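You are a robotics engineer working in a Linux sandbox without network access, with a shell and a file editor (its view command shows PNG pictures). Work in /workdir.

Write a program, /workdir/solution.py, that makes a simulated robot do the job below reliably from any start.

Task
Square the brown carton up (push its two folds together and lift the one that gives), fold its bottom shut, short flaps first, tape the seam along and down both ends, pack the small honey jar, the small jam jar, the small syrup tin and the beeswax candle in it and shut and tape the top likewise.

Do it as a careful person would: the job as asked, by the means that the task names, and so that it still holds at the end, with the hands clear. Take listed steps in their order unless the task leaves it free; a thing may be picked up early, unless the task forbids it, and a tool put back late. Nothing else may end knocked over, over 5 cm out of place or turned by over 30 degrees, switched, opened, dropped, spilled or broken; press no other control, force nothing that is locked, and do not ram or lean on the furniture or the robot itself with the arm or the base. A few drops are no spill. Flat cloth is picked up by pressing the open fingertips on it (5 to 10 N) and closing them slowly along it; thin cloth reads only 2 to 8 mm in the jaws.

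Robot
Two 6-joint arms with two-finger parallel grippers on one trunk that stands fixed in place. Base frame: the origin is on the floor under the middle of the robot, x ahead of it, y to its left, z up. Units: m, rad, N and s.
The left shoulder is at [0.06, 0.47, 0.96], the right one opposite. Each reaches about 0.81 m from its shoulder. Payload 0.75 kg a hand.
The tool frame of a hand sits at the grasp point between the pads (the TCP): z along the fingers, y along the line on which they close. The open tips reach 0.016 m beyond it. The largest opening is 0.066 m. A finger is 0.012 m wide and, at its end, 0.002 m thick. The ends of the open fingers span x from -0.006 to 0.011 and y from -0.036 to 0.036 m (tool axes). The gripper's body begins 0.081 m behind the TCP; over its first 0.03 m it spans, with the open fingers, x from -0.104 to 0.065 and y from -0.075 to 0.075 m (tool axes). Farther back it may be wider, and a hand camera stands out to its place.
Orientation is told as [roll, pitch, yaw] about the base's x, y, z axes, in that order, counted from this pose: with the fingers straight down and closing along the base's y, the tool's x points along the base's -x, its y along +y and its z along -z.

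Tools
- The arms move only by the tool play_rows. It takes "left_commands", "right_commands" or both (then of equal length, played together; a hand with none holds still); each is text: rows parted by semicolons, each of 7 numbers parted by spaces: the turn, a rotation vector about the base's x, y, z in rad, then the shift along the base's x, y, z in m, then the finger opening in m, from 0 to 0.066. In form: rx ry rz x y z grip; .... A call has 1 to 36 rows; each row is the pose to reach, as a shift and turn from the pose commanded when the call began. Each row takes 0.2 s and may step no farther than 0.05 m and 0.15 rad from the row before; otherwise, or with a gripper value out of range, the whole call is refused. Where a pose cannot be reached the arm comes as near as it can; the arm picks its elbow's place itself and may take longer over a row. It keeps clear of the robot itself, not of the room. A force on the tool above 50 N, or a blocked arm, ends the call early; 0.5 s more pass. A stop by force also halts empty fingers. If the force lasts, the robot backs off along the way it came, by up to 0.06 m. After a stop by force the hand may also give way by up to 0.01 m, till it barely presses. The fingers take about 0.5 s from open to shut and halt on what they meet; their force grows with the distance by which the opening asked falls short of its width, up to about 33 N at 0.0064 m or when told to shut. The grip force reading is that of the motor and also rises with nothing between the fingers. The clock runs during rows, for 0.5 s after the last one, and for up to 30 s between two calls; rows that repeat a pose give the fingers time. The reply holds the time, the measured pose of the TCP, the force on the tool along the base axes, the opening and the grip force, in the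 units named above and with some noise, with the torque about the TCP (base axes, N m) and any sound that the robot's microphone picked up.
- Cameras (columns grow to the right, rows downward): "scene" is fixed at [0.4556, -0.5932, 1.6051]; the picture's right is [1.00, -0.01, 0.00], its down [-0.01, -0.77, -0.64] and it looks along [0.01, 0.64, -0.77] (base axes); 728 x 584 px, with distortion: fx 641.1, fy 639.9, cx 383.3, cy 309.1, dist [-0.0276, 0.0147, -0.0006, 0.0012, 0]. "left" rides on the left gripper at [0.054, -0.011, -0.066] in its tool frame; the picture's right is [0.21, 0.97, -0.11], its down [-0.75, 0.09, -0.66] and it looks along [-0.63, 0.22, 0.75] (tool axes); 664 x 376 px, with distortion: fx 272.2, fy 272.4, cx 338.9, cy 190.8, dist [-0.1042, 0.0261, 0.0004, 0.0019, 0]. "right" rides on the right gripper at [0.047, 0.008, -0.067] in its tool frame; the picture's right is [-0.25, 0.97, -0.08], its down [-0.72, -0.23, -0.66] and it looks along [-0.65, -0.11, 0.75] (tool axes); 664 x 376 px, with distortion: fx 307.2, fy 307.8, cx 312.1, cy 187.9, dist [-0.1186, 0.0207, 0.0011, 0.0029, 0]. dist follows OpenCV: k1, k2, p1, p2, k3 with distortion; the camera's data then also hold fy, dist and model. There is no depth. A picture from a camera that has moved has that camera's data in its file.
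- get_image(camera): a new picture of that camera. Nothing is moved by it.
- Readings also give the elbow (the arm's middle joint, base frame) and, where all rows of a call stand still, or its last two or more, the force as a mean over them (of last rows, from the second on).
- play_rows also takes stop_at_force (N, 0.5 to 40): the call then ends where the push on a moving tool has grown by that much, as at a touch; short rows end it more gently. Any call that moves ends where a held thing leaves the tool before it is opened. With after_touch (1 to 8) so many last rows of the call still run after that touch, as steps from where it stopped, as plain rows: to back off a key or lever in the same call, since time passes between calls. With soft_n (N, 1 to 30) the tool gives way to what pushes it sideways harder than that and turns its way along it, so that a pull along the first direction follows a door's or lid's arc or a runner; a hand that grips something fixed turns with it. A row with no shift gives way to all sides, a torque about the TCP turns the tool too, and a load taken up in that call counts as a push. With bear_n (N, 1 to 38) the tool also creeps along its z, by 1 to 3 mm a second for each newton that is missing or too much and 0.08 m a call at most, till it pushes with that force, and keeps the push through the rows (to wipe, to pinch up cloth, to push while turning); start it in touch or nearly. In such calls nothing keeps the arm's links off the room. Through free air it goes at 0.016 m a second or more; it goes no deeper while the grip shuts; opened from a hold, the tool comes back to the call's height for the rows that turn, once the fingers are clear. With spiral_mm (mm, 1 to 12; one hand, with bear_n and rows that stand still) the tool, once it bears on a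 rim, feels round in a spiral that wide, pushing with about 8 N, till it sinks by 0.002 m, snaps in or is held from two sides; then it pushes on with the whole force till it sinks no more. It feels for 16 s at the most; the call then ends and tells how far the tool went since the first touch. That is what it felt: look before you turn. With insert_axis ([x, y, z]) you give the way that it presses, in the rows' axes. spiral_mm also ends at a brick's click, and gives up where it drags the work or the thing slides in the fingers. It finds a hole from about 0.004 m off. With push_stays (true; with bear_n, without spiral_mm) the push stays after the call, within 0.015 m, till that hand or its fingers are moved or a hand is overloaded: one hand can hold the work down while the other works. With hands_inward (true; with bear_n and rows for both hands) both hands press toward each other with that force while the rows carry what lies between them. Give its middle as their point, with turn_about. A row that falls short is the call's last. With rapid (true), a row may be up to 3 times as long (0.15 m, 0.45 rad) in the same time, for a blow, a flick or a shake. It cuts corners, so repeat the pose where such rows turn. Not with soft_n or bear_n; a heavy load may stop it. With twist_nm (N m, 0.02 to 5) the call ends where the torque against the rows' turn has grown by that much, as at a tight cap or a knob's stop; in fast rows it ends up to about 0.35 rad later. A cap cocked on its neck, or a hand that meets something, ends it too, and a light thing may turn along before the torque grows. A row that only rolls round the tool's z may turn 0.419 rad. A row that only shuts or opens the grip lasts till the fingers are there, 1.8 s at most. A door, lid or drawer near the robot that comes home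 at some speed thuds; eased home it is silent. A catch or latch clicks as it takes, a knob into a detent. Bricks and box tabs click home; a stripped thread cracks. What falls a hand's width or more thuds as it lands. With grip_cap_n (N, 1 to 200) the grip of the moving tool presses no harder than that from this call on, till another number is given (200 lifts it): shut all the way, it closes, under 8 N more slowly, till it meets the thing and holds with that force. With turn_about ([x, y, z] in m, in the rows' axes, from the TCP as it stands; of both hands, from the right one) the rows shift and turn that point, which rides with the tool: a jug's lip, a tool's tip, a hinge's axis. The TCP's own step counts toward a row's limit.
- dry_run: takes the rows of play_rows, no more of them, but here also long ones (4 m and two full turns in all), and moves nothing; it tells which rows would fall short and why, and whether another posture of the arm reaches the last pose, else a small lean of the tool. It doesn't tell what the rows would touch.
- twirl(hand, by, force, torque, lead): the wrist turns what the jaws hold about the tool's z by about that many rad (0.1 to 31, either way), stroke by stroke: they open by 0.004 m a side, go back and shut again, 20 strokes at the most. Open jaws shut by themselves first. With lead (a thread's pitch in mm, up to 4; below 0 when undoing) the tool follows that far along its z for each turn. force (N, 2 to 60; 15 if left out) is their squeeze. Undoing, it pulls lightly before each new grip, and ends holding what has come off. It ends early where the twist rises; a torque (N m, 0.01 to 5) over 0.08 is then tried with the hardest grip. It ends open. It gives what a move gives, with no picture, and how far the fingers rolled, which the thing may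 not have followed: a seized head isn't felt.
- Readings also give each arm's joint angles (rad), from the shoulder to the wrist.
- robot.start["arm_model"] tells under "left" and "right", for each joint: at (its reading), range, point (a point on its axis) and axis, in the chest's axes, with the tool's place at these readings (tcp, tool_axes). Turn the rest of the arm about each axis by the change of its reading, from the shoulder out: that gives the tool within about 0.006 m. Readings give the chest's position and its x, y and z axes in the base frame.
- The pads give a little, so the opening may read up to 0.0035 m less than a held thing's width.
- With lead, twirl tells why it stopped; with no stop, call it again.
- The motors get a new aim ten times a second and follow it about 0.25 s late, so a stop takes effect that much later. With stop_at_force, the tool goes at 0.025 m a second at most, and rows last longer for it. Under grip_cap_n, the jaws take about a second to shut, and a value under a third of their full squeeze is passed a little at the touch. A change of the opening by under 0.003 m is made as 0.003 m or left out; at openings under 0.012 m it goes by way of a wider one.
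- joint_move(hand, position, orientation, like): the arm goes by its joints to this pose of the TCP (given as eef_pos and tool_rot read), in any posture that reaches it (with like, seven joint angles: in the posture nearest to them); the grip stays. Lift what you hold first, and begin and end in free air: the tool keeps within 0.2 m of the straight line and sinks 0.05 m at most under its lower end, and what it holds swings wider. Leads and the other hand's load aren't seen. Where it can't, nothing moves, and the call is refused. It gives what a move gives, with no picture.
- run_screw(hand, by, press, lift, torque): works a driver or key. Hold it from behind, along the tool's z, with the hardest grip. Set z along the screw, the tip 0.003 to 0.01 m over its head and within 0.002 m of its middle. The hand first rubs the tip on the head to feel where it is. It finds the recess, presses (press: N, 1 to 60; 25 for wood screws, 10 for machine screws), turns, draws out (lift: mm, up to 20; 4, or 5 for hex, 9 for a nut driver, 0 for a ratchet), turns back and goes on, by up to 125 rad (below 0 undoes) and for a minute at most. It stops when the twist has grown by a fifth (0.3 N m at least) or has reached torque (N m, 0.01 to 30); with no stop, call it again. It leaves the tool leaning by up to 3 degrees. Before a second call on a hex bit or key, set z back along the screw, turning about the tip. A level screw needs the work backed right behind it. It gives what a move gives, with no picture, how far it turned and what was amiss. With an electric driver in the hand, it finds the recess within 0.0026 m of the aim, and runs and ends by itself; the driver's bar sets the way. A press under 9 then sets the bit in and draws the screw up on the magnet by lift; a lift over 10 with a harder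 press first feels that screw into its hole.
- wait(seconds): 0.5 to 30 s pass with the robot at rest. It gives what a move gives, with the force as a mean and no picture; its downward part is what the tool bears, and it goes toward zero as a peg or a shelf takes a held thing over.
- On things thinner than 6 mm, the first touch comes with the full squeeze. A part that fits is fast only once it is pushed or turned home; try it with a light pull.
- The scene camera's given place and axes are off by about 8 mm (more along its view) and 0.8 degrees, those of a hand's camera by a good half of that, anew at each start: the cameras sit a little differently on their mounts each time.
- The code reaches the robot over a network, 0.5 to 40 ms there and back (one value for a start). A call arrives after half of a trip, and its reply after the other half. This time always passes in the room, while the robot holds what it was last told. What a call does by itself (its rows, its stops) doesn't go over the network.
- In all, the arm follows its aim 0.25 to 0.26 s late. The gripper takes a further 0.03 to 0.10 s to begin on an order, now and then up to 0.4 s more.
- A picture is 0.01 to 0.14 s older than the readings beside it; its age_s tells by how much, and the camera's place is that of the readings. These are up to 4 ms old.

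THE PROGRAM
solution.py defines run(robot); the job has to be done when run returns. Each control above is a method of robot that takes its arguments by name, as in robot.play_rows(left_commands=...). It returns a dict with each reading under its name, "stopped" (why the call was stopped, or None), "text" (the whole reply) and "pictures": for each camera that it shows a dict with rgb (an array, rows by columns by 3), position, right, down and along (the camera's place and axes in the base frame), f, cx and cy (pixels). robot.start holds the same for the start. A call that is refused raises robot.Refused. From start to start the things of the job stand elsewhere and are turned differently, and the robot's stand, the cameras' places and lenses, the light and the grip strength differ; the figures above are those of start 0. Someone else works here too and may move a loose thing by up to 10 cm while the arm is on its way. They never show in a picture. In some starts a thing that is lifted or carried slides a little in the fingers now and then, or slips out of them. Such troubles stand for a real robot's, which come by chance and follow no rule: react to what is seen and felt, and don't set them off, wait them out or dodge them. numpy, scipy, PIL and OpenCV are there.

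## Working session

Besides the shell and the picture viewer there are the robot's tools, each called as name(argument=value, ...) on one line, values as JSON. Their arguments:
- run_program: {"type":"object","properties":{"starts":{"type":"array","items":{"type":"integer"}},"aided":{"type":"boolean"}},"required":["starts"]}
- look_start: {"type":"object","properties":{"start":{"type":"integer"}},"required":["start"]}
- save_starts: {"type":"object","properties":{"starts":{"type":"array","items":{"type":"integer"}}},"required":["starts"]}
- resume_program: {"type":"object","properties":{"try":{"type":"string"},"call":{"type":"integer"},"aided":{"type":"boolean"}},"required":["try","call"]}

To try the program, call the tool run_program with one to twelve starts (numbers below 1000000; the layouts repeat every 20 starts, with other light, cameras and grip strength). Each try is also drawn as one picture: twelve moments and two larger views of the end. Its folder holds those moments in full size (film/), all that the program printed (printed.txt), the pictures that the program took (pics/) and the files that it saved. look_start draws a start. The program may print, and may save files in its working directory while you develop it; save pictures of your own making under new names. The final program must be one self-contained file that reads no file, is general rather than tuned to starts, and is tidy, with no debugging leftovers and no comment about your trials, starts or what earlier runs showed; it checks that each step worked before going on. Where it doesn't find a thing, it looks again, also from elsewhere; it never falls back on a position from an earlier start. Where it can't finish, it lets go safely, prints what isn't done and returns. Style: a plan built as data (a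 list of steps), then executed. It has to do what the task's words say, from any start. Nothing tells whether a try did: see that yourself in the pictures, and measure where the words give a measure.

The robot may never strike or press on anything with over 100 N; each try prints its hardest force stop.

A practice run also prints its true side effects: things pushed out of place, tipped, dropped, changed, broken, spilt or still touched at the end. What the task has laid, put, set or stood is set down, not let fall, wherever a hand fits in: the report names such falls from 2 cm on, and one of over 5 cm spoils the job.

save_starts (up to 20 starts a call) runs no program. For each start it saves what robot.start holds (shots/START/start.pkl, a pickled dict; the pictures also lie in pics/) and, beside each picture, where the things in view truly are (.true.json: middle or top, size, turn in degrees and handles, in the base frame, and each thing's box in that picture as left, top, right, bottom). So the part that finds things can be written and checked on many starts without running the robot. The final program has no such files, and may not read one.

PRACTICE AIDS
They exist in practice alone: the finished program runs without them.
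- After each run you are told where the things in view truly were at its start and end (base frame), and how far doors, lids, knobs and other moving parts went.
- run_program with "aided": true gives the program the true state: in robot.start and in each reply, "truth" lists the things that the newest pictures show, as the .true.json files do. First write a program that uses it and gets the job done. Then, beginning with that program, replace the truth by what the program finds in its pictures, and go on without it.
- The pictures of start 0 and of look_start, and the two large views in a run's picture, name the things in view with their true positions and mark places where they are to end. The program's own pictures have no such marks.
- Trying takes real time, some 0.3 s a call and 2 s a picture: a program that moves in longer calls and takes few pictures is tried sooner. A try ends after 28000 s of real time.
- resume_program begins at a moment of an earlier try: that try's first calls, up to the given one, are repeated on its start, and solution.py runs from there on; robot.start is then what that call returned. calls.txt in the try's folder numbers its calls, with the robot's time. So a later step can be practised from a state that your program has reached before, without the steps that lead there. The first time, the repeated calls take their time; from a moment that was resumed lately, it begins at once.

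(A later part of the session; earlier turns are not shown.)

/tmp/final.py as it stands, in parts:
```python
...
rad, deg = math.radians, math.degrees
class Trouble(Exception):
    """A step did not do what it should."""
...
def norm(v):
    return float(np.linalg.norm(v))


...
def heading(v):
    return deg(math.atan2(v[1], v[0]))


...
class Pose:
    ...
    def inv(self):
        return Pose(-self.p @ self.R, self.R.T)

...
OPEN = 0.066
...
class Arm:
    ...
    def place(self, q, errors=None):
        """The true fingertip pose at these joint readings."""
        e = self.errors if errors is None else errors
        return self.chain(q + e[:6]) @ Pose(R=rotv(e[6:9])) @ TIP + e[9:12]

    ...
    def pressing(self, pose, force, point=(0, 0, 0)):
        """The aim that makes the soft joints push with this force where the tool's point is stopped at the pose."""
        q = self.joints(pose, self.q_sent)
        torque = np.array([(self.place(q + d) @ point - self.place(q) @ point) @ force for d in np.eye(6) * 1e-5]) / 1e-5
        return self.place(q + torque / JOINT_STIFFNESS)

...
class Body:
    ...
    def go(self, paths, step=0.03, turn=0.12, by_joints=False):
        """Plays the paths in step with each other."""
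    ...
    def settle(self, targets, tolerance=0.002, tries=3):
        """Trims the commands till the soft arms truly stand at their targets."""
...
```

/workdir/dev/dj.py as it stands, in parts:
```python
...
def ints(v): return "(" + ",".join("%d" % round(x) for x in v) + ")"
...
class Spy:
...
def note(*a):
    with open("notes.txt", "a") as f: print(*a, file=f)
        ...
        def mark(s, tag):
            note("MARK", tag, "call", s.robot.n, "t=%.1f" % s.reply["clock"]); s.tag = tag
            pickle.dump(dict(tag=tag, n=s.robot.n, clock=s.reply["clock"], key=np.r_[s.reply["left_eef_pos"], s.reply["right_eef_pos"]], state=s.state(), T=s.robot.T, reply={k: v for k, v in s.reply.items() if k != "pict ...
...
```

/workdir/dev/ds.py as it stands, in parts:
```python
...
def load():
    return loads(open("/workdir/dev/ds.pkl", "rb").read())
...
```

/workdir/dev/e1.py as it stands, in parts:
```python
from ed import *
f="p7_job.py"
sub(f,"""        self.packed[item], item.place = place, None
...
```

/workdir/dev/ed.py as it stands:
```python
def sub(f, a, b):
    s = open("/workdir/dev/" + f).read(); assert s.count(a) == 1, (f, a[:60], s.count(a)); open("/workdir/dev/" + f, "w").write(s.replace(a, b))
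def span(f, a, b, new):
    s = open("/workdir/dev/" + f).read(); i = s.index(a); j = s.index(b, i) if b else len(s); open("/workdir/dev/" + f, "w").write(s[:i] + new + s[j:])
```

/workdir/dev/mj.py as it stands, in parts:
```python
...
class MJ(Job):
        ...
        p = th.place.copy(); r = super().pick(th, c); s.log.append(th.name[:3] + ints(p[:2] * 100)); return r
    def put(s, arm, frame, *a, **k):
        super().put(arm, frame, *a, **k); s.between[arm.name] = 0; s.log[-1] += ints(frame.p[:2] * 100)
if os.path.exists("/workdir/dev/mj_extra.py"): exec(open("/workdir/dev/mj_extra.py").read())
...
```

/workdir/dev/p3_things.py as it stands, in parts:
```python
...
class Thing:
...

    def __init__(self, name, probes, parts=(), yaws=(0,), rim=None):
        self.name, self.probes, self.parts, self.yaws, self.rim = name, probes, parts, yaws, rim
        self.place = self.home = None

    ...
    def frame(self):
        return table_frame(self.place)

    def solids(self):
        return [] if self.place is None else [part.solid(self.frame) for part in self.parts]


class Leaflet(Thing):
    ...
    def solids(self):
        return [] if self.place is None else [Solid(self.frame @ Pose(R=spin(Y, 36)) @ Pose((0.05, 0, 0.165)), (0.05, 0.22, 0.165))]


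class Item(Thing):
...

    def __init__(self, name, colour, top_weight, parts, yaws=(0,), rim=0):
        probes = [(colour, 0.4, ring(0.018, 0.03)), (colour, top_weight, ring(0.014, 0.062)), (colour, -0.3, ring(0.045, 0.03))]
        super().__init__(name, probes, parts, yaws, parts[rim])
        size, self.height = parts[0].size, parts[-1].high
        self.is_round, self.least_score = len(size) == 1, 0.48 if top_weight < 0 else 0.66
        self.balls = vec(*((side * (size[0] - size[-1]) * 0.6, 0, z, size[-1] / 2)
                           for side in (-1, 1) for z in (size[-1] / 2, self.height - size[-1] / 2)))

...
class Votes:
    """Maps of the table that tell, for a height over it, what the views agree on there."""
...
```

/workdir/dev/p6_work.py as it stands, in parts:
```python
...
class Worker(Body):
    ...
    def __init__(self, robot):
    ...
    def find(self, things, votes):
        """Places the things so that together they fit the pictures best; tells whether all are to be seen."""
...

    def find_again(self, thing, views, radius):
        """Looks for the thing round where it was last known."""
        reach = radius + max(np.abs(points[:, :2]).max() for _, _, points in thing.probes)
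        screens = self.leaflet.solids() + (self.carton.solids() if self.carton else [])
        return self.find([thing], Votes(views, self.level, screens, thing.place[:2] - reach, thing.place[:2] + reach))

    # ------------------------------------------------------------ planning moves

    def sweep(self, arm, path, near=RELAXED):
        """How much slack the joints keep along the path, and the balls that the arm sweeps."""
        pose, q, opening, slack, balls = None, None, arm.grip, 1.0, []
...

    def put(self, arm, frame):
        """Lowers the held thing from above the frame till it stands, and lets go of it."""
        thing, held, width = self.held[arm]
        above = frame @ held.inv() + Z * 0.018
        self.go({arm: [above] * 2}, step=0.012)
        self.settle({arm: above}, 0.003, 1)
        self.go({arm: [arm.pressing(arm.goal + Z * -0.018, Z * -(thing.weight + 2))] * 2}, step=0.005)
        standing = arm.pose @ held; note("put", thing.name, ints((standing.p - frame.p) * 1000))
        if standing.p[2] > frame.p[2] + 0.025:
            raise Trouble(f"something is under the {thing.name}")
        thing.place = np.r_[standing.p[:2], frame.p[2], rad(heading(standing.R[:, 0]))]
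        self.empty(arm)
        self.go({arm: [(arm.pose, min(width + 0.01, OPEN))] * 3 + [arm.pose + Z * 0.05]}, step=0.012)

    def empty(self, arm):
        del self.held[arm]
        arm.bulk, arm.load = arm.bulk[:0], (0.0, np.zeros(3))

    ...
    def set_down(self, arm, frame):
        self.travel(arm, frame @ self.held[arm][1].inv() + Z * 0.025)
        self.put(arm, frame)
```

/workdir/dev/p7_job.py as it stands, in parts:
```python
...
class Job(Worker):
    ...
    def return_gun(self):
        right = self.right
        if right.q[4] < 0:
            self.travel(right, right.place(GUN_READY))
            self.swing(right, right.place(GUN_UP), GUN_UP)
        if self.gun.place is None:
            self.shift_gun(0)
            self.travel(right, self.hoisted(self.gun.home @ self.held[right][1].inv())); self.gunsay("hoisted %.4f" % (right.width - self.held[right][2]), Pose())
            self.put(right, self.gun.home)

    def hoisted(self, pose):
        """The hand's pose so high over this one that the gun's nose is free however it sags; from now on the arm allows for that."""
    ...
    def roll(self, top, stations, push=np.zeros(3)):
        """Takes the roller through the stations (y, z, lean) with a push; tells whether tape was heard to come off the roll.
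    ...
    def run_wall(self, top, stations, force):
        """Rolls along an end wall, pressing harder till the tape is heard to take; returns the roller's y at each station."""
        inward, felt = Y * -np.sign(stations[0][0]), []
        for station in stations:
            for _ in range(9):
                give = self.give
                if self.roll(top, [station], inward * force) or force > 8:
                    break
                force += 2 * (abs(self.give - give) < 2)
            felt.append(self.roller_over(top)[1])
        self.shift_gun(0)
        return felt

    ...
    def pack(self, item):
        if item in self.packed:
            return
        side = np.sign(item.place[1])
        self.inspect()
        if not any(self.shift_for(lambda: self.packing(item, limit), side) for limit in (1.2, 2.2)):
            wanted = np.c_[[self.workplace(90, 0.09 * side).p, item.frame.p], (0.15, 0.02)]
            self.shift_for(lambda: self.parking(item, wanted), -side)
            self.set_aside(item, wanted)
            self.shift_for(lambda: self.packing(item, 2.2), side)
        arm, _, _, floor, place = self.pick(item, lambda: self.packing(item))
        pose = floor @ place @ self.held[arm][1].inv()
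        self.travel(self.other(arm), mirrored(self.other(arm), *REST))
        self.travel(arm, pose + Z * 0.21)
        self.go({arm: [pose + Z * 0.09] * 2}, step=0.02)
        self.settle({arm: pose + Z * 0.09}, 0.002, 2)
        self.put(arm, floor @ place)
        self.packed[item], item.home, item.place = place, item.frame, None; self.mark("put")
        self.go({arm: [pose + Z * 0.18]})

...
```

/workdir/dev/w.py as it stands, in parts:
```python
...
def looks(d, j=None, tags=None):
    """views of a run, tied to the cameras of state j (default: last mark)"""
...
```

```bash
cd /workdir; grep -v easiest runs/105_start513/notes.txt | cut -c1-150; grep -E "^R " runs/105_start513/trace.txt | grep -v "w0.066" | cut -c1-200
```

```text
fit 0.68
track moved0 (0,0,0) yaw-0 sh2/2 fl(-11,0,-12,0)/(-11,0,-12,0)
again 2 True ja0.69/0(1,-1)
picked jam jar right w0.050 score 0.69 33.4
put jam jar (-1,0,6)
TEXT 25 stopped in row 2 (right hand): the force on the tool passed its limit at 50 N (the readings are from after the stop); the commanded pose is no
TROUBLE pack the jam jar [2060, 1403, 233, 271, 2211, 1178] the move was stopped in row 2 (right hand): the force on the tool passed its limit at 50 N
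fit 0.68
track moved0 (0,0,0) yaw-0 sh2/2 fl(-11,0,-12,0)/(-11,0,-12,0)
again 2 True ja0.72/0(-1,-1)
picked jam jar right w0.050 score 0.72 33.0
TEXT 51 stopped in row 8 (right hand): the force on the tool passed its limit at 60 N (the readings are from after the stop); the commanded pose is no
TROUBLE pack the jam jar [2060, 1395, 233, 271, 2211, 1178] the move was stopped in row 8 (right hand): the force on the tool passed its limit at 60 N
put jam jar (3,1,8)
fit 0.68
track moved0 (0,0,0) yaw-0 sh2/2 fl(-11,0,-8,0)/(-11,0,-8,0)
again 2 True ja0.72/0(-1,0)
picked jam jar right w0.050 score 0.72 33.1
put jam jar (-3,-2,-6)
MARK put call 84 t=681.8
fit 0.67
track moved0 (0,0,0) yaw-0 sh2/2 fl(-11,1,-8,0)/(-11,0,-8,0)
MARK pack:b:1 call 90 t=688.2
R 0 (288,-218,1001) (0,0,-1) q(81,-24,201,2,108,-9) (0,0,1,0,-1,1) F(6,9,3) w0.0655/0
R 1 (288,-218,1001) (0,0,-2) q(81,-24,201,2,108,-9) (0,0,1,0,-1,1) F(6,7,3) w0.0655/0
R 3 (288,-218,1001) (0,0,-2) q(81,-24,201,2,108,-9) (0,0,1,0,-1,1) F(6,8,1) w0.0655/0
R 6 (660,-361,848) (-1,0,-1) q(14,84,94,10,113,276) (0,0,1,0,0,0) F(-18,-2,0) w0.0655/0
R 9 (665,-357,818) (0,1,-2) q(15,90,92,10,108,276) (0,0,0,0,0,0) F(-17,-3,1) w0.0655/0
R 10 (676,-350,770) (1,2,0) q(15,103,84,10,104,276) (0,0,-1,0,0,1) F(-9,-1,4) w0.0504/33
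R 11 (678,-348,800) (-5,0,-22) q(16,99,81,10,110,277) (0,4,-1,0,1,0) F(6,0,-12) w0.0504/33
R 12 (658,-352,800) (-7,1,-30) q(15,89,100,10,100,276) (0,5,0,0,0,0) F(31,6,-12) w0.0504/33
R 13 (639,-356,800) (-8,-1,-30) q(15,81,116,11,93,275) (0,5,-1,0,0,0) F(28,5,-13) w0.0504/33
R 14 (619,-360,800) (-4,-1,-19) q(15,74,129,12,87,274) (0,4,0,0,0,0) F(18,3,-9) w0.0504/33
R 15 (599,-364,800) (-3,-2,-11) q(15,68,141,12,81,272) (0,2,0,0,0,0) F(15,3,-7) w0.0504/33
R 16 (599,-364,800) (-3,-2,-11) q(15,68,141,12,81,272) (0,2,1,0,-1,0) F(16,2,-9) w0.0504/33
R 17 (374,-116,987) (62,-51,-7) q(83,69,75,0,198,8) (-18,-10,18,3,-21,71) F(-14,-11,-8) w0.0504/32
R 18 (374,-116,987) (1,2,-3) q(83,69,75,0,198,8) (0,2,-2,0,1,0) F(-14,-15,-10) w0.0504/33
R 19 (374,-116,867) (0,0,-3) q(83,72,110,0,160,7) (0,0,0,0,0,0) F(2,1,0) w0.0504/33
R 20 (374,-116,869) (-1,0,-5) q(83,71,110,0,160,7) (0,1,0,0,0,0) F(10,12,-5) w0.0504/33
R 21 (375,-116,872) (-2,-1,-7) q(83,71,110,0,160,7) (0,1,0,0,0,0) F(12,13,-5) w0.0504/33
R 22 (374,-116,795) (0,-1,-4) q(83,81,118,0,142,7) (0,0,1,0,-1,0) F(3,2,0) w0.0504/33
R 23 (375,-116,799) (-1,-1,-3) q(83,81,117,0,143,7) (0,1,0,0,0,0) F(-3,-4,-8) w0.0504/33
R 24 (374,-117,777) (0,0,6) q(83,84,118,0,139,7) (0,-1,0,0,1,0) F(-8,-10,15) w0.0504/34
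R 25 (374,-116,833) (-1,1,-53) q(84,76,114,0,151,8) (0,8,4,1,-11,0) F(0,-1,-2) w0.0594/0
R 26 (373,-115,781) (0,0,0) q(84,84,118,0,140,7) (0,0,0,0,0,0) F(-1,0,-2) w0.0582/0
R 27 (373,-115,781) (0,0,0) q(84,84,118,0,140,7) (0,0,0,0,0,0) F(0,0,-1) w0.0582/0
R 28 (373,-115,781) (0,0,0) q(84,84,118,0,140,7) (0,0,0,0,0,0) F(-2,-1,-2) w0.0582/0
R 29 (373,-115,781) (0,-1,0) q(84,84,118,0,140,7) (0,0,0,0,0,0) F(3,4,-1) w0.0622/0
R 30 (381,-107,834) (-1,-1,-2) q(84,80,105,0,156,7) (0,1,0,0,1,1) F(0,-1,-6) w0.0622/0
R 43 (374,-117,775) (-1,2,3) q(83,83,121,0,136,7) (0,0,0,0,0,0) F(2,4,11) w0.0504/33
R 44 (373,-115,808) (-2,-1,-10) q(84,77,119,0,143,8) (0,2,-1,0,0,0) F(-1,0,-10) w0.0504/33
R 45 (373,-115,808) (-2,-1,-10) q(84,77,119,0,143,8) (0,2,0,0,0,0) F(0,-1,-10) w0.0504/33
R 46 (382,-107,995) (1,2,-24) q(81,26,142,5,122,291) (0,6,-2,0,2,-30) F(11,11,-1) w0.0504/33
R 47 (382,-107,995) (0,0,-8) q(81,26,142,5,122,291) (0,2,0,0,0,1) F(11,12,0) w0.0504/33
R 48 (382,-107,875) (0,-1,-4) q(81,37,167,7,86,288) (0,1,0,0,0,0) F(1,2,1) w0.0504/33
R 49 (382,-106,878) (-2,-2,-8) q(81,36,167,7,87,288) (0,1,0,0,1,0) F(-1,-1,-9) w0.0504/33
R 50 (384,-104,882) (0,-1,-9) q(81,36,167,7,86,289) (0,2,0,0,0,-1) F(0,1,-10) w0.0504/33
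R 51 (382,-107,803) (15,6,40) q(81,49,174,9,67,286) (-2,-7,-2,2,2,-3) F(2,1,2) w0.0504/33
R 52 (397,-101,843) (0,0,0) q(79,42,172,11,68,283) (0,0,0,0,0,0) F(0,3,1) w0.0504/33
R 53 (397,-101,843) (0,0,0) q(79,42,172,11,68,283) (0,0,0,0,0,0) F(2,2,0) w0.0504/33
R 54 (397,-101,843) (0,0,0) q(79,42,172,11,68,283) (0,0,0,0,0,0) F(1,2,1) w0.0504/33
R 55 (397,-101,843) (0,0,0) q(79,42,172,11,68,283) (0,0,0,0,0,0) F(3,2,0) w0.0504/33
R 56 (397,-101,893) (-3,-3,-11) q(79,35,166,9,82,285) (0,1,1,0,0,1) F(0,0,-10) w0.0504/33
R 57 (372,-118,795) (-1,0,35) q(83,80,120,0,141,8) (0,-9,3,0,2,15) F(-10,-11,-3) w0.0504/33
R 58 (372,-118,795) (-3,-2,-7) q(83,80,120,0,141,8) (0,-1,4,0,-4,0) F(3,2,1) w0.0504/33
R 59 (372,-118,795) (-4,-3,-7) q(83,80,120,0,141,8) (0,1,2,0,-1,0) F(-10,-11,-1) w0.0504/33
R 60 (372,-118,788) (-3,-3,-5) q(83,81,121,0,139,8) (0,1,1,0,0,0) F(-3,-4,0) w0.0504/33
R 61 (375,-116,793) (-1,-1,-4) q(83,80,120,0,140,8) (0,1,0,0,0,0) F(-3,-2,-8) w0.0504/33
R 62 (374,-117,771) (1,0,6) q(83,84,121,0,136,8) (0,-1,0,0,1,0) F(4,4,18) w0.0504/33
R 63 (375,-117,828) (0,-1,-5) q(83,75,117,0,148,8) (0,1,-1,0,1,0) F(-1,-1,-7) w0.0616/0
R 64 (280,-440,1030) (1,-2,-1) q(13,-44,205,-1,154,16) (-1,0,0,0,0,0) F(8,2,4) w0.0655/0
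R 65 (280,-440,1030) (1,-2,-1) q(13,-44,205,-1,154,16) (-1,0,0,0,0,0) F(6,0,2) w0.0655/0
R 67 (288,-218,1001) (0,0,-1) q(81,-24,201,2,108,-9) (0,0,1,1,-1,-1) F(-5,-6,-3) w0.0655/0
R 70 (388,-104,840) (-1,1,-1) q(83,82,101,0,158,8) (0,1,-1,0,1,1) F(-11,-13,0) w0.0655/0
R 73 (383,-110,819) (-1,1,-4) q(83,81,109,0,150,7) (0,1,-1,0,0,0) F(12,12,-2) w0.0655/0
R 74 (383,-111,822) (-1,0,-6) q(83,80,110,0,150,7) (0,2,-1,0,0,0) F(12,15,-3) w0.0655/0
R 75 (374,-120,774) (0,1,3) q(83,83,122,0,135,7) (0,0,-1,0,1,0) F(-1,-2,8) w0.0504/33
R 76 (374,-119,807) (-2,-2,-8) q(83,78,120,1,143,8) (0,2,0,0,0,0) F(0,0,-11) w0.0504/33
R 77 (374,-119,807) (-2,-1,-8) q(83,78,120,1,143,8) (0,2,0,0,0,0) F(1,2,-9) w0.0504/33
R 78 (376,-114,993) (-1,1,-8) q(83,70,71,1,200,8) (0,2,0,0,0,1) F(0,0,-10) w0.0504/34
R 79 (376,-114,873) (-2,0,-3) q(83,71,108,0,161,7) (0,0,1,0,0,0) F(3,2,1) w0.0504/33
R 80 (377,-114,876) (-2,-1,-3) q(83,71,108,0,161,7) (0,0,1,0,0,0) F(-9,-10,-5) w0.0504/33
R 81 (376,-114,801) (-1,-1,-3) q(83,80,117,0,143,7) (0,0,1,0,-1,0) F(3,1,0) w0.0504/33
R 82 (377,-113,804) (-2,-1,-3) q(83,80,116,1,144,7) (0,0,1,0,-1,0) F(-10,-11,-2) w0.0504/33
R 83 (376,-114,782) (-3,-1,-5) q(83,84,117,1,140,6) (0,1,1,0,0,0) F(-4,-4,0) w0.0504/33
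R 84 (374,-116,828) (-2,-1,-5) q(83,77,114,1,151,6) (0,1,1,0,-1,0) F(-1,-1,-5) w0.0616/0
R 85 (376,-114,963) (-1,1,-5) q(83,68,84,0,188,8) (0,1,0,0,0,0) F(-3,-2,-5) w0.0616/0
R 86 (376,-114,963) (-1,1,-4) q(83,68,84,0,188,8) (0,1,-1,0,1,0) F(-2,-3,-5) w0.0616/0
R 88 (287,-218,1001) (-1,2,0) q(81,-24,201,2,108,-9) (1,1,-1,0,0,1) F(6,8,2) w0.0655/0
```

```bash
cd /workdir/dev; sed -n '/^class Votes/,$p' p3_things.py
```

```text
class Votes:
    """Maps of the table that tell, for a height over it, what the views agree on there."""

    CELL = 0.003

    def __init__(self, views, level, screens=(), low=(0.14, -0.78), high=(0.92, 0.78)):
        self.views, self.maps = views, {}
        self.grid = lattice(*(np.arange(a, b, self.CELL) for a, b in zip(low, high)), [level])[:, :, 0]
        self.open = [in_sight(self.grid + Z * 0.045, view.pose.p, screens) for view in views]

    def layer(self, height):
        """The share of each colour, and under "edge" the way that edges run, as a complex number of twice their angle."""
        if height not in self.maps:
            sums, seen = {}, 0
            for view, is_open in zip(self.views, self.open):
                pixels = view.project((self.grid + Z * height).astype(np.float32))
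                (ux, vx), (uy, vy) = (np.moveaxis(np.gradient(pixels, axis=axis), -1, 0) for axis in (0, 1))
                weight = np.sqrt(np.abs(ux * vy - uy * vx)).clip(0, 2) / 2 * view.shows(pixels) * is_open
                colours = contrasts(view.colours(pixels))
                slope = np.gradient(colours, axis=0) + 1j * np.gradient(colours, axis=1)
                found = dict(colour_classes(view.tones(pixels)),
                             edge=np.sum(slope ** 2, axis=2) / (np.sum(np.abs(slope) ** 2, axis=2) + 0.01))
                sums = {name: sums.get(name, 0) + weight * value for name, value in found.items()}
                seen = seen + weight
            self.maps[height] = {name: np.pad(value / np.maximum(seen, 0.5 + len(self.views) / 10), 80) for name, value in sums.items()}
        return self.maps[height]

    def clear_of(self, solids, margin):
        return np.all([solid.distance(self.grid + Z * 0.03) > margin for solid in solids], axis=0)

    def gather(self, name, points, factors):
        votes, (rows, columns) = self.layer(points[0, 2])[name], self.grid.shape[:2]
        shifts = np.round(points[:, :2] / self.CELL).astype(int) + 80
        return sum(votes[i:i + rows, j:j + columns] * factor for (i, j), factor in zip(shifts, factors)).real / len(points)

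    def scores(self, thing):
        """For each cell, how well the thing fits there, and at which yaw."""
        if thing not in self.maps:
            best, yaws = np.full(self.grid.shape[:2], -1.0), np.zeros(self.grid.shape[:2])
            for yaw in thing.yaws:
                turn = spin(Z, yaw).T
                score = sum(self.gather(colour, points @ turn, itertools.repeat(weight)) for colour, weight, points in thing.probes)
                if thing.rim:
                    points, _, out = np.hsplit(thing.rim.outline(Z)[:len(thing.rim.corners)], 3)
                    score = score + self.gather("edge", points @ turn, (out @ turn @ (1, -1j, 0)) ** 2)
                yaws[score > best] = rad(yaw)
                best = np.maximum(best, score)
            self.maps[thing] = best, yaws
        return self.maps[thing]

    def search(self, thing, allowed=True):
        scores, yaws = self.scores(thing)
        scores = np.where(allowed, scores, -1)
        cell = np.unravel_index(scores.argmax(), scores.shape)
        return scores[cell], np.r_[self.grid[cell], yaws[cell]]


def contrasts(colours):
    """Colours on a scale on which a change of hue counts for more than one of brightness."""
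    roots = np.sqrt(colours)
    return roots - 0.6 * roots.mean(axis=-1, keepdims=True)


def strongest_edges(view, points, along, out, reach):
    """For each edge point: the sharpest change of colour across it within reach, the step across, and the change."""
    pixels, normals = across(view, points, along, out)
    span = reach * view.focus[0] / np.linalg.norm(points - view.pose.p, axis=1) + 2
    offsets = np.arange(-math.ceil(span.max()) - 1, math.ceil(span.max()) + 1.1, 0.5)
    colours = contrasts(view.colours(pixels[:, None] + offsets[:, None] * normals[:, None]))
    change = np.linalg.norm(colours[:, 4:] - colours[:, :-4], axis=2)
    offsets = offsets[2:-2]
    best = (change * np.exp(-0.5 * (offsets / span[:, None]) ** 2) * (np.abs(offsets) <= span[:, None])).argmax(axis=1)
    found = pixels + offsets[best, None] * normals
    return found, normals, span, change[np.arange(len(best)), best] * view.shows(pixels) * view.shows(found)


def thing_edges(view, thing, frame, reach):
    rows = np.vstack([part.outline(frame.inv() @ view.pose.p) for part in thing.parts if part.shows])
    points, along, out = np.hsplit(rows, 3)
    found, normals, span, change = strongest_edges(view, frame @ points, along @ frame.R.T, out @ frame.R.T, reach)
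    good = change > 0.5
    return points[good], found[good], (normals / (1 + span / 2)[:, None])[good]


def refine(thing, views, place, reaches):
    """Fits the place to the thing's edges."""
    def misses():
        frame = table_frame(place)
        return np.concatenate([np.sum((view.project(frame @ points, pose) - found) * weights, axis=1)
                               for view, pose, (points, found, weights) in zip(views, poses, edges)])

    poses, expected = [view.pose for view in views], place.copy()
    for reach in reaches:
        edges = [thing_edges(view, thing, table_frame(place), reach) for view in views]
        adjust([(place, expected, vec(0.02, 0.02, 0.0005, 0.5 if len(thing.yaws) > 1 else 1e-4))], misses)


def locate(thing, votes, allowed=True):
    """Finds the thing in the votes' views; tells whether it is there."""
    score, place = votes.search(thing, allowed); note_score(thing, score)
    if score < thing.least_score:
        return False
    if thing.parts:
        views = [view for view in votes.views if view.holds(view.project(place[:3] + Z * 0.03))]
        views = sorted(views, key=lambda view: norm(view.pose.p - place[:3]) / view.focus[0])[:8]
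        refine(thing, views, place, (0.004, 0.002, 0.001))
    thing.place = place
    return True


def bare_table(votes, flat):
    """Where the views agree on bare table top, in the tone that it has round the flat carton, or on card."""
    rim = flat @ (ring(1, 0, count=60) * (0.2, 0.28, 0) - Y * 0.085)
    samples = np.vstack([view.tones(pixels[view.holds(pixels)]) for view in votes.views for pixels in [view.project(rim)]])
    wood = np.median(samples[~greyness(samples)], axis=0)
    bare, seen = 0, 0
    for view in votes.views:
        pixels = view.project(votes.grid)
        tones = view.tones(pixels)
        other = np.any(list(colour_classes(tones).values()), axis=0) | greyness(tones)
        strength = tones[..., :2] @ wood[:2] / (wood[:2] @ wood[:2])
        alike = ((np.linalg.norm(tones[..., :2] - strength[..., None] * wood[:2], axis=-1) < 0.05)
                 & (strength > 0.55) & (strength < 1.35) & (np.abs(tones[..., 2] - wood[2]) < 0.55))
        alike |= cardness(tones) > 0.5
        bare = bare + (view.shows(pixels) & alike)
        seen = seen + (view.shows(pixels) & (alike | ~other))
    return (bare >= 3) & (bare > 0.6 * seen)


def best_run(values):
    """First and last index of the stretch with the greatest sum."""
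    sums = np.r_[0, np.cumsum(values)]
    end = np.argmax(sums - np.minimum.accumulate(sums))
    return np.argmin(sums[:end + 1]), end - 1


def find_table(votes, flat):
    """The table as the rectangle that holds most bare top and least else, and the spots on it that are surely table."""
    bare = bare_table(votes, flat)
    gains, points = np.where(bare[::2, ::2], 1.0, -0.7).ravel(), votes.grid[::2, ::2].reshape(-1, 3) - flat.p
    best = (0, None)
    for yaw in range(-44, 45):
        cells = np.round((points @ spin(Z, yaw))[:, :2] / 0.01).astype(int) + 150
        limits = np.array([(140, 160), (130, 160)])
        for axis in (1, 0, 1, 0):
            band = (cells[:, 1 - axis] >= limits[1 - axis, 0]) & (cells[:, 1 - axis] <= limits[1 - axis, 1])
            profile = np.bincount(cells[band, axis], gains[band])
            limits[axis] = best_run(profile - 1e-6)
        gain = profile[limits[0, 0]:limits[0, 1] + 1].sum()
        if gain > best[0]:
            middle = flat.p + spin(Z, yaw) @ vec(*(limits.mean(axis=1) - 150) * 0.01, -0.4)
            best = (gain, Solid(Pose(middle, spin(Z, yaw)), (*(np.ptp(limits, axis=1) + 1) * 0.005, 0.4)))
    sure = (cv2.blur(bare.astype(float), (31, 31)) > 0.7) & (best[1].distance(votes.grid - Z * 0.1) < -0.055)
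    return best[1], votes.grid[::5, ::5][sure[::5, ::5]]
```

```bash
cd /workdir/dev; cat > mv.py <<'E'
import glob,pickle,numpy as np,sys
def records(path):
    with open(path,"rb") as f:
        while True:
            try: yield pickle.load(f)
            except EOFError: return
n=0
for f in sorted(glob.glob('/workdir/runs/*/looks.pkl')):
    if int(f.split('/')[-2][:3])<int(sys.argv[1]): continue
    R=list(records(f))
    if not R or R[0]['tag']!='start' or not R[0]['T']: continue
    n+=1; first={}; out={}
    for r in R:
        if r['tag'] not in ('start','survey'): break
        for k,t in r['T'].items():
            c=np.array(t.get('centre',t.get('top',[0,0,0]))); first.setdefault(k,c)
            if np.linalg.norm(c-first[k])>0.008 and k not in out: out[k]=(r['n'],r['tag'],((c-first[k])*1000).round().astype(int).tolist())
    out={k:v for k,v in out.items() if v[0]<64 or 'carton' in k}
    if out: print(f.split('/')[-2],out)
print(n)
E
python3 mv.py 53
```

```text
053_start111 {'apple': (24, 'start', [-89, 19, -2])}
068_start28 {'apple': (19, 'start', [-95, 12, -2])}
068_start31 {'apple': (24, 'start', [-89, 19, -2])}
069_start28 {'apple': (19, 'start', [-95, 12, -2])}
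084_start120 {'apple': (18, 'start', [-91, -10, -2])}
093_start206 {'apple': (18, 'start', [-21, 76, -2])}
097_start303 {'apple': (18, 'start', [-21, 101, -2])}
097_start309 {'apple': (24, 'start', [-174, 16, 5])}
097_start311 {'apple': (24, 'start', [-89, 19, -2])}
098_start311 {'apple': (24, 'start', [-89, 19, -2])}
098_start314 {'apple': (18, 'start', [-182, -115, 6])}
098_start316 {'apple': (18, 'start', [-181, -106, 6])}
102_start314 {'apple': (18, 'start', [-182, -115, 6])}
102_start400 {'apple': (15, 'start', [90, 10, 2])}
102_start403 {'apple': (18, 'start', [-21, 101, -2]), 'small honey jar': (60, 'survey', [39, 15, 0])}
102_start406 {'apple': (18, 'start', [-21, 76, -2])}
103_start314 {'apple': (18, 'start', [-182, -115, 6])}
103_start409 {'apple': (24, 'start', [-91, 17, -2])}
103_start411 {'apple': (24, 'start', [-89, 19, -2])}
104_start500 {'apple': (15, 'start', [90, 10, 2])}
104_start503 {'apple': (18, 'start', [-21, 101, -2])}
104_start506 {'apple': (18, 'start', [-21, 76, -2])}
104_start516 {'apple': (18, 'start', [-182, -107, 6])}
78
```

```bash
cd /workdir/dev; cat > /tmp/e.py <<'E'
from ed import *
sub("p3_things.py", "def __init__(self, name, probes, parts=(), yaws=(0,), rim=None):", "def __init__(self, name, probes, parts=(), yaws=range(1), rim=None):")
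sub("p3_things.py", "def __init__(self, name, colour, top_weight, parts, yaws=(0,), rim=0):", "def __init__(self, name, colour, top_weight, parts, yaws=range(1), rim=0):")
span("p6_work.py", "    def find_again(self", "    # ----", '''    def find_again(self, thing, views, radius):
        """Looks for the thing round where it was last known; of the yaws at which it looks alike, it keeps the nearest."""
        reach = radius + max(np.abs(points[:, :2]).max() for _, _, points in thing.probes)
        screens = self.leaflet.solids() + (self.carton.solids() if self.carton else [])
        known, period = thing.place, rad(thing.yaws.stop)
        is_there = self.find([thing], Votes(views, self.level, screens, known[:2] - reach, known[:2] + reach))
        thing.place[3] += period * round((known[3] - thing.place[3]) / period)
        return is_there

''')
span("p6_work.py", "    def put(self, arm, frame):", "    def empty(self", '''    def put(self, arm, frame):
        """Lowers the held thing from above the frame till it stands."""
        thing, held, _ = self.held[arm]
        above = frame @ held.inv() + Z * 0.018
        self.go({arm: [above] * 2}, step=0.012)
        self.settle({arm: above}, 0.003, 1)
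        self.go({arm: [arm.pressing(arm.goal + Z * -0.018, Z * -(thing.weight + 2))] * 2}, step=0.005)
        standing = arm.pose @ held; note("put", thing.name, ints((standing.p - frame.p) * 1000))
        if standing.p[2] > frame.p[2] + 0.025:
            raise Trouble(f"something is under the {thing.name}")
        thing.place = np.r_[standing.p[:2], frame.p[2], rad(heading(standing.R[:, 0]))]
        self.empty(arm)

    def release(self, arm):
        self.go({arm: [(arm.pose, min(arm.width + 0.011, OPEN))] * 3 + [arm.pose + Z * 0.05]}, step=0.012)

''')
sub("p6_work.py", '''        self.put(arm, frame)
''', '''        self.put(arm, frame)
        self.release(arm)
''')
sub("p7_job.py", '''            self.put(right, self.gun.home)
''', '''            self.put(right, self.gun.home)
            self.release(right)
''')
sub("p7_job.py", '''None; self.mark("put")
''', '''None
        self.release(arm); self.mark("put")
''')
sub("p7_job.py", '''                if self.roll(top, [station], inward * force) or force > 8:
                    break
                force += 2 * (abs(self.give - give) < 2)
''', '''                taken = self.roll(top, [station], inward * force)
                is_firm = abs(self.give - give) < 2
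                if taken or (is_firm and force > 8):
                    break
                force += 2 * is_firm
''')
sub("mj.py", "    def put(s, arm, frame, *a, **k):\n        super().put(arm, frame, *a, **k); s.between[arm.name] = 0;", "    def put(s, arm, frame, *a, **k):\n        super().put(arm, frame, *a, **k); s.between[arm.name] = 0;")
E
PYTHONPATH=. python3 /tmp/e.py; grep -n "yaws" p*.py dj.py | cut -c1-150; ./m4
```

```text
p3_things.py:84:    def __init__(self, name, probes, parts=(), yaws=range(1), rim=None):
p3_things.py:85:        self.name, self.probes, self.parts, self.yaws, self.rim = name, probes, parts, yaws, rim
p3_things.py:108:    def __init__(self, name, colour, top_weight, parts, yaws=range(1), rim=0):
p3_things.py:110:        super().__init__(name, probes, parts, yaws, parts[rim])
p3_things.py:160:                                  ("white", -0.3, stroke((0.01, -0.225, 0.01), (0.01, 0.225, 0.01), 2))], yaws=range(-60, 61, 3))
p3_things.py:202:            best, yaws = np.full(self.grid.shape[:2], -1.0), np.zeros(self.grid.shape[:2])
p3_things.py:203:            for yaw in thing.yaws:
p3_things.py:209:                yaws[score > best] = rad(yaw)
p3_things.py:211:            self.maps[thing] = best, yaws
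p3_things.py:215:        scores, yaws = self.scores(thing)
p3_things.py:218:        return scores[cell], np.r_[self.grid[cell], yaws[cell]]
p3_things.py:258:        adjust([(place, expected, vec(0.02, 0.02, 0.0005, 0.5 if len(thing.yaws) > 1 else 1e-4))], misses)
p6_work.py:158:        """Looks for the thing round where it was last known; of the yaws at which it looks alike, it keeps the nearest."""
p6_work.py:161:        known, period = thing.place, rad(thing.yaws.stop)
dj.py:83:            return "%s%.2f/%d%s" % (th.name[:2], th.score, getattr(th, "support", 0), ints(e if len(th.yaws) > 1 else e[:2]))
0: run_wallT:stand-0,lay_tapeT:stand4; 1: run_wallT:stand1,lay_tapeT:stand5; 2: run_wallT:stand-0,lay_tapeT:stand4; 3: run_wallT:stand1,lay_tapeT:stand6; 4: run_wallT:stand2,lay_tapeT:stand6; 5: run_wallT:stand-1,lay_tapeT:stand3; 6: run_wallT:stand2,lay_tapeT:stand7; 7: run_wallT:stand-0,lay_tapeT:stand4; 8: run_wallT:stand1,lay_tapeT:stand5; 9: run_wallT:stand-2,lay_tapeT:stand3; 10: run_wallT:stand2,lay_tapeT:stand6; 11: run_wallT:stand2,lay_tapeT:stand7; 12: run_wallT:stand-2,lay_tapeT:stand2; 13: run_wallT:stand-3,lay_tapeT:stand1; 14: run_wallT:stand-2,lay_tapeT:stand3; 15: run_wallT:stand1,lay_tapeT:stand5; 16: run_wallT:stand1,lay_tapeT:stand5; 17: run_wallT:stand-2,lay_tapeT:stand3; 18: run_wallT:stand0,lay_tapeT:stand5; 19: run_wallT:stand2,lay_tapeT:stand6; 
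```

```bash
cd /workdir/dev; ./mkd
```

```text
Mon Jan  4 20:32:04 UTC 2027
```

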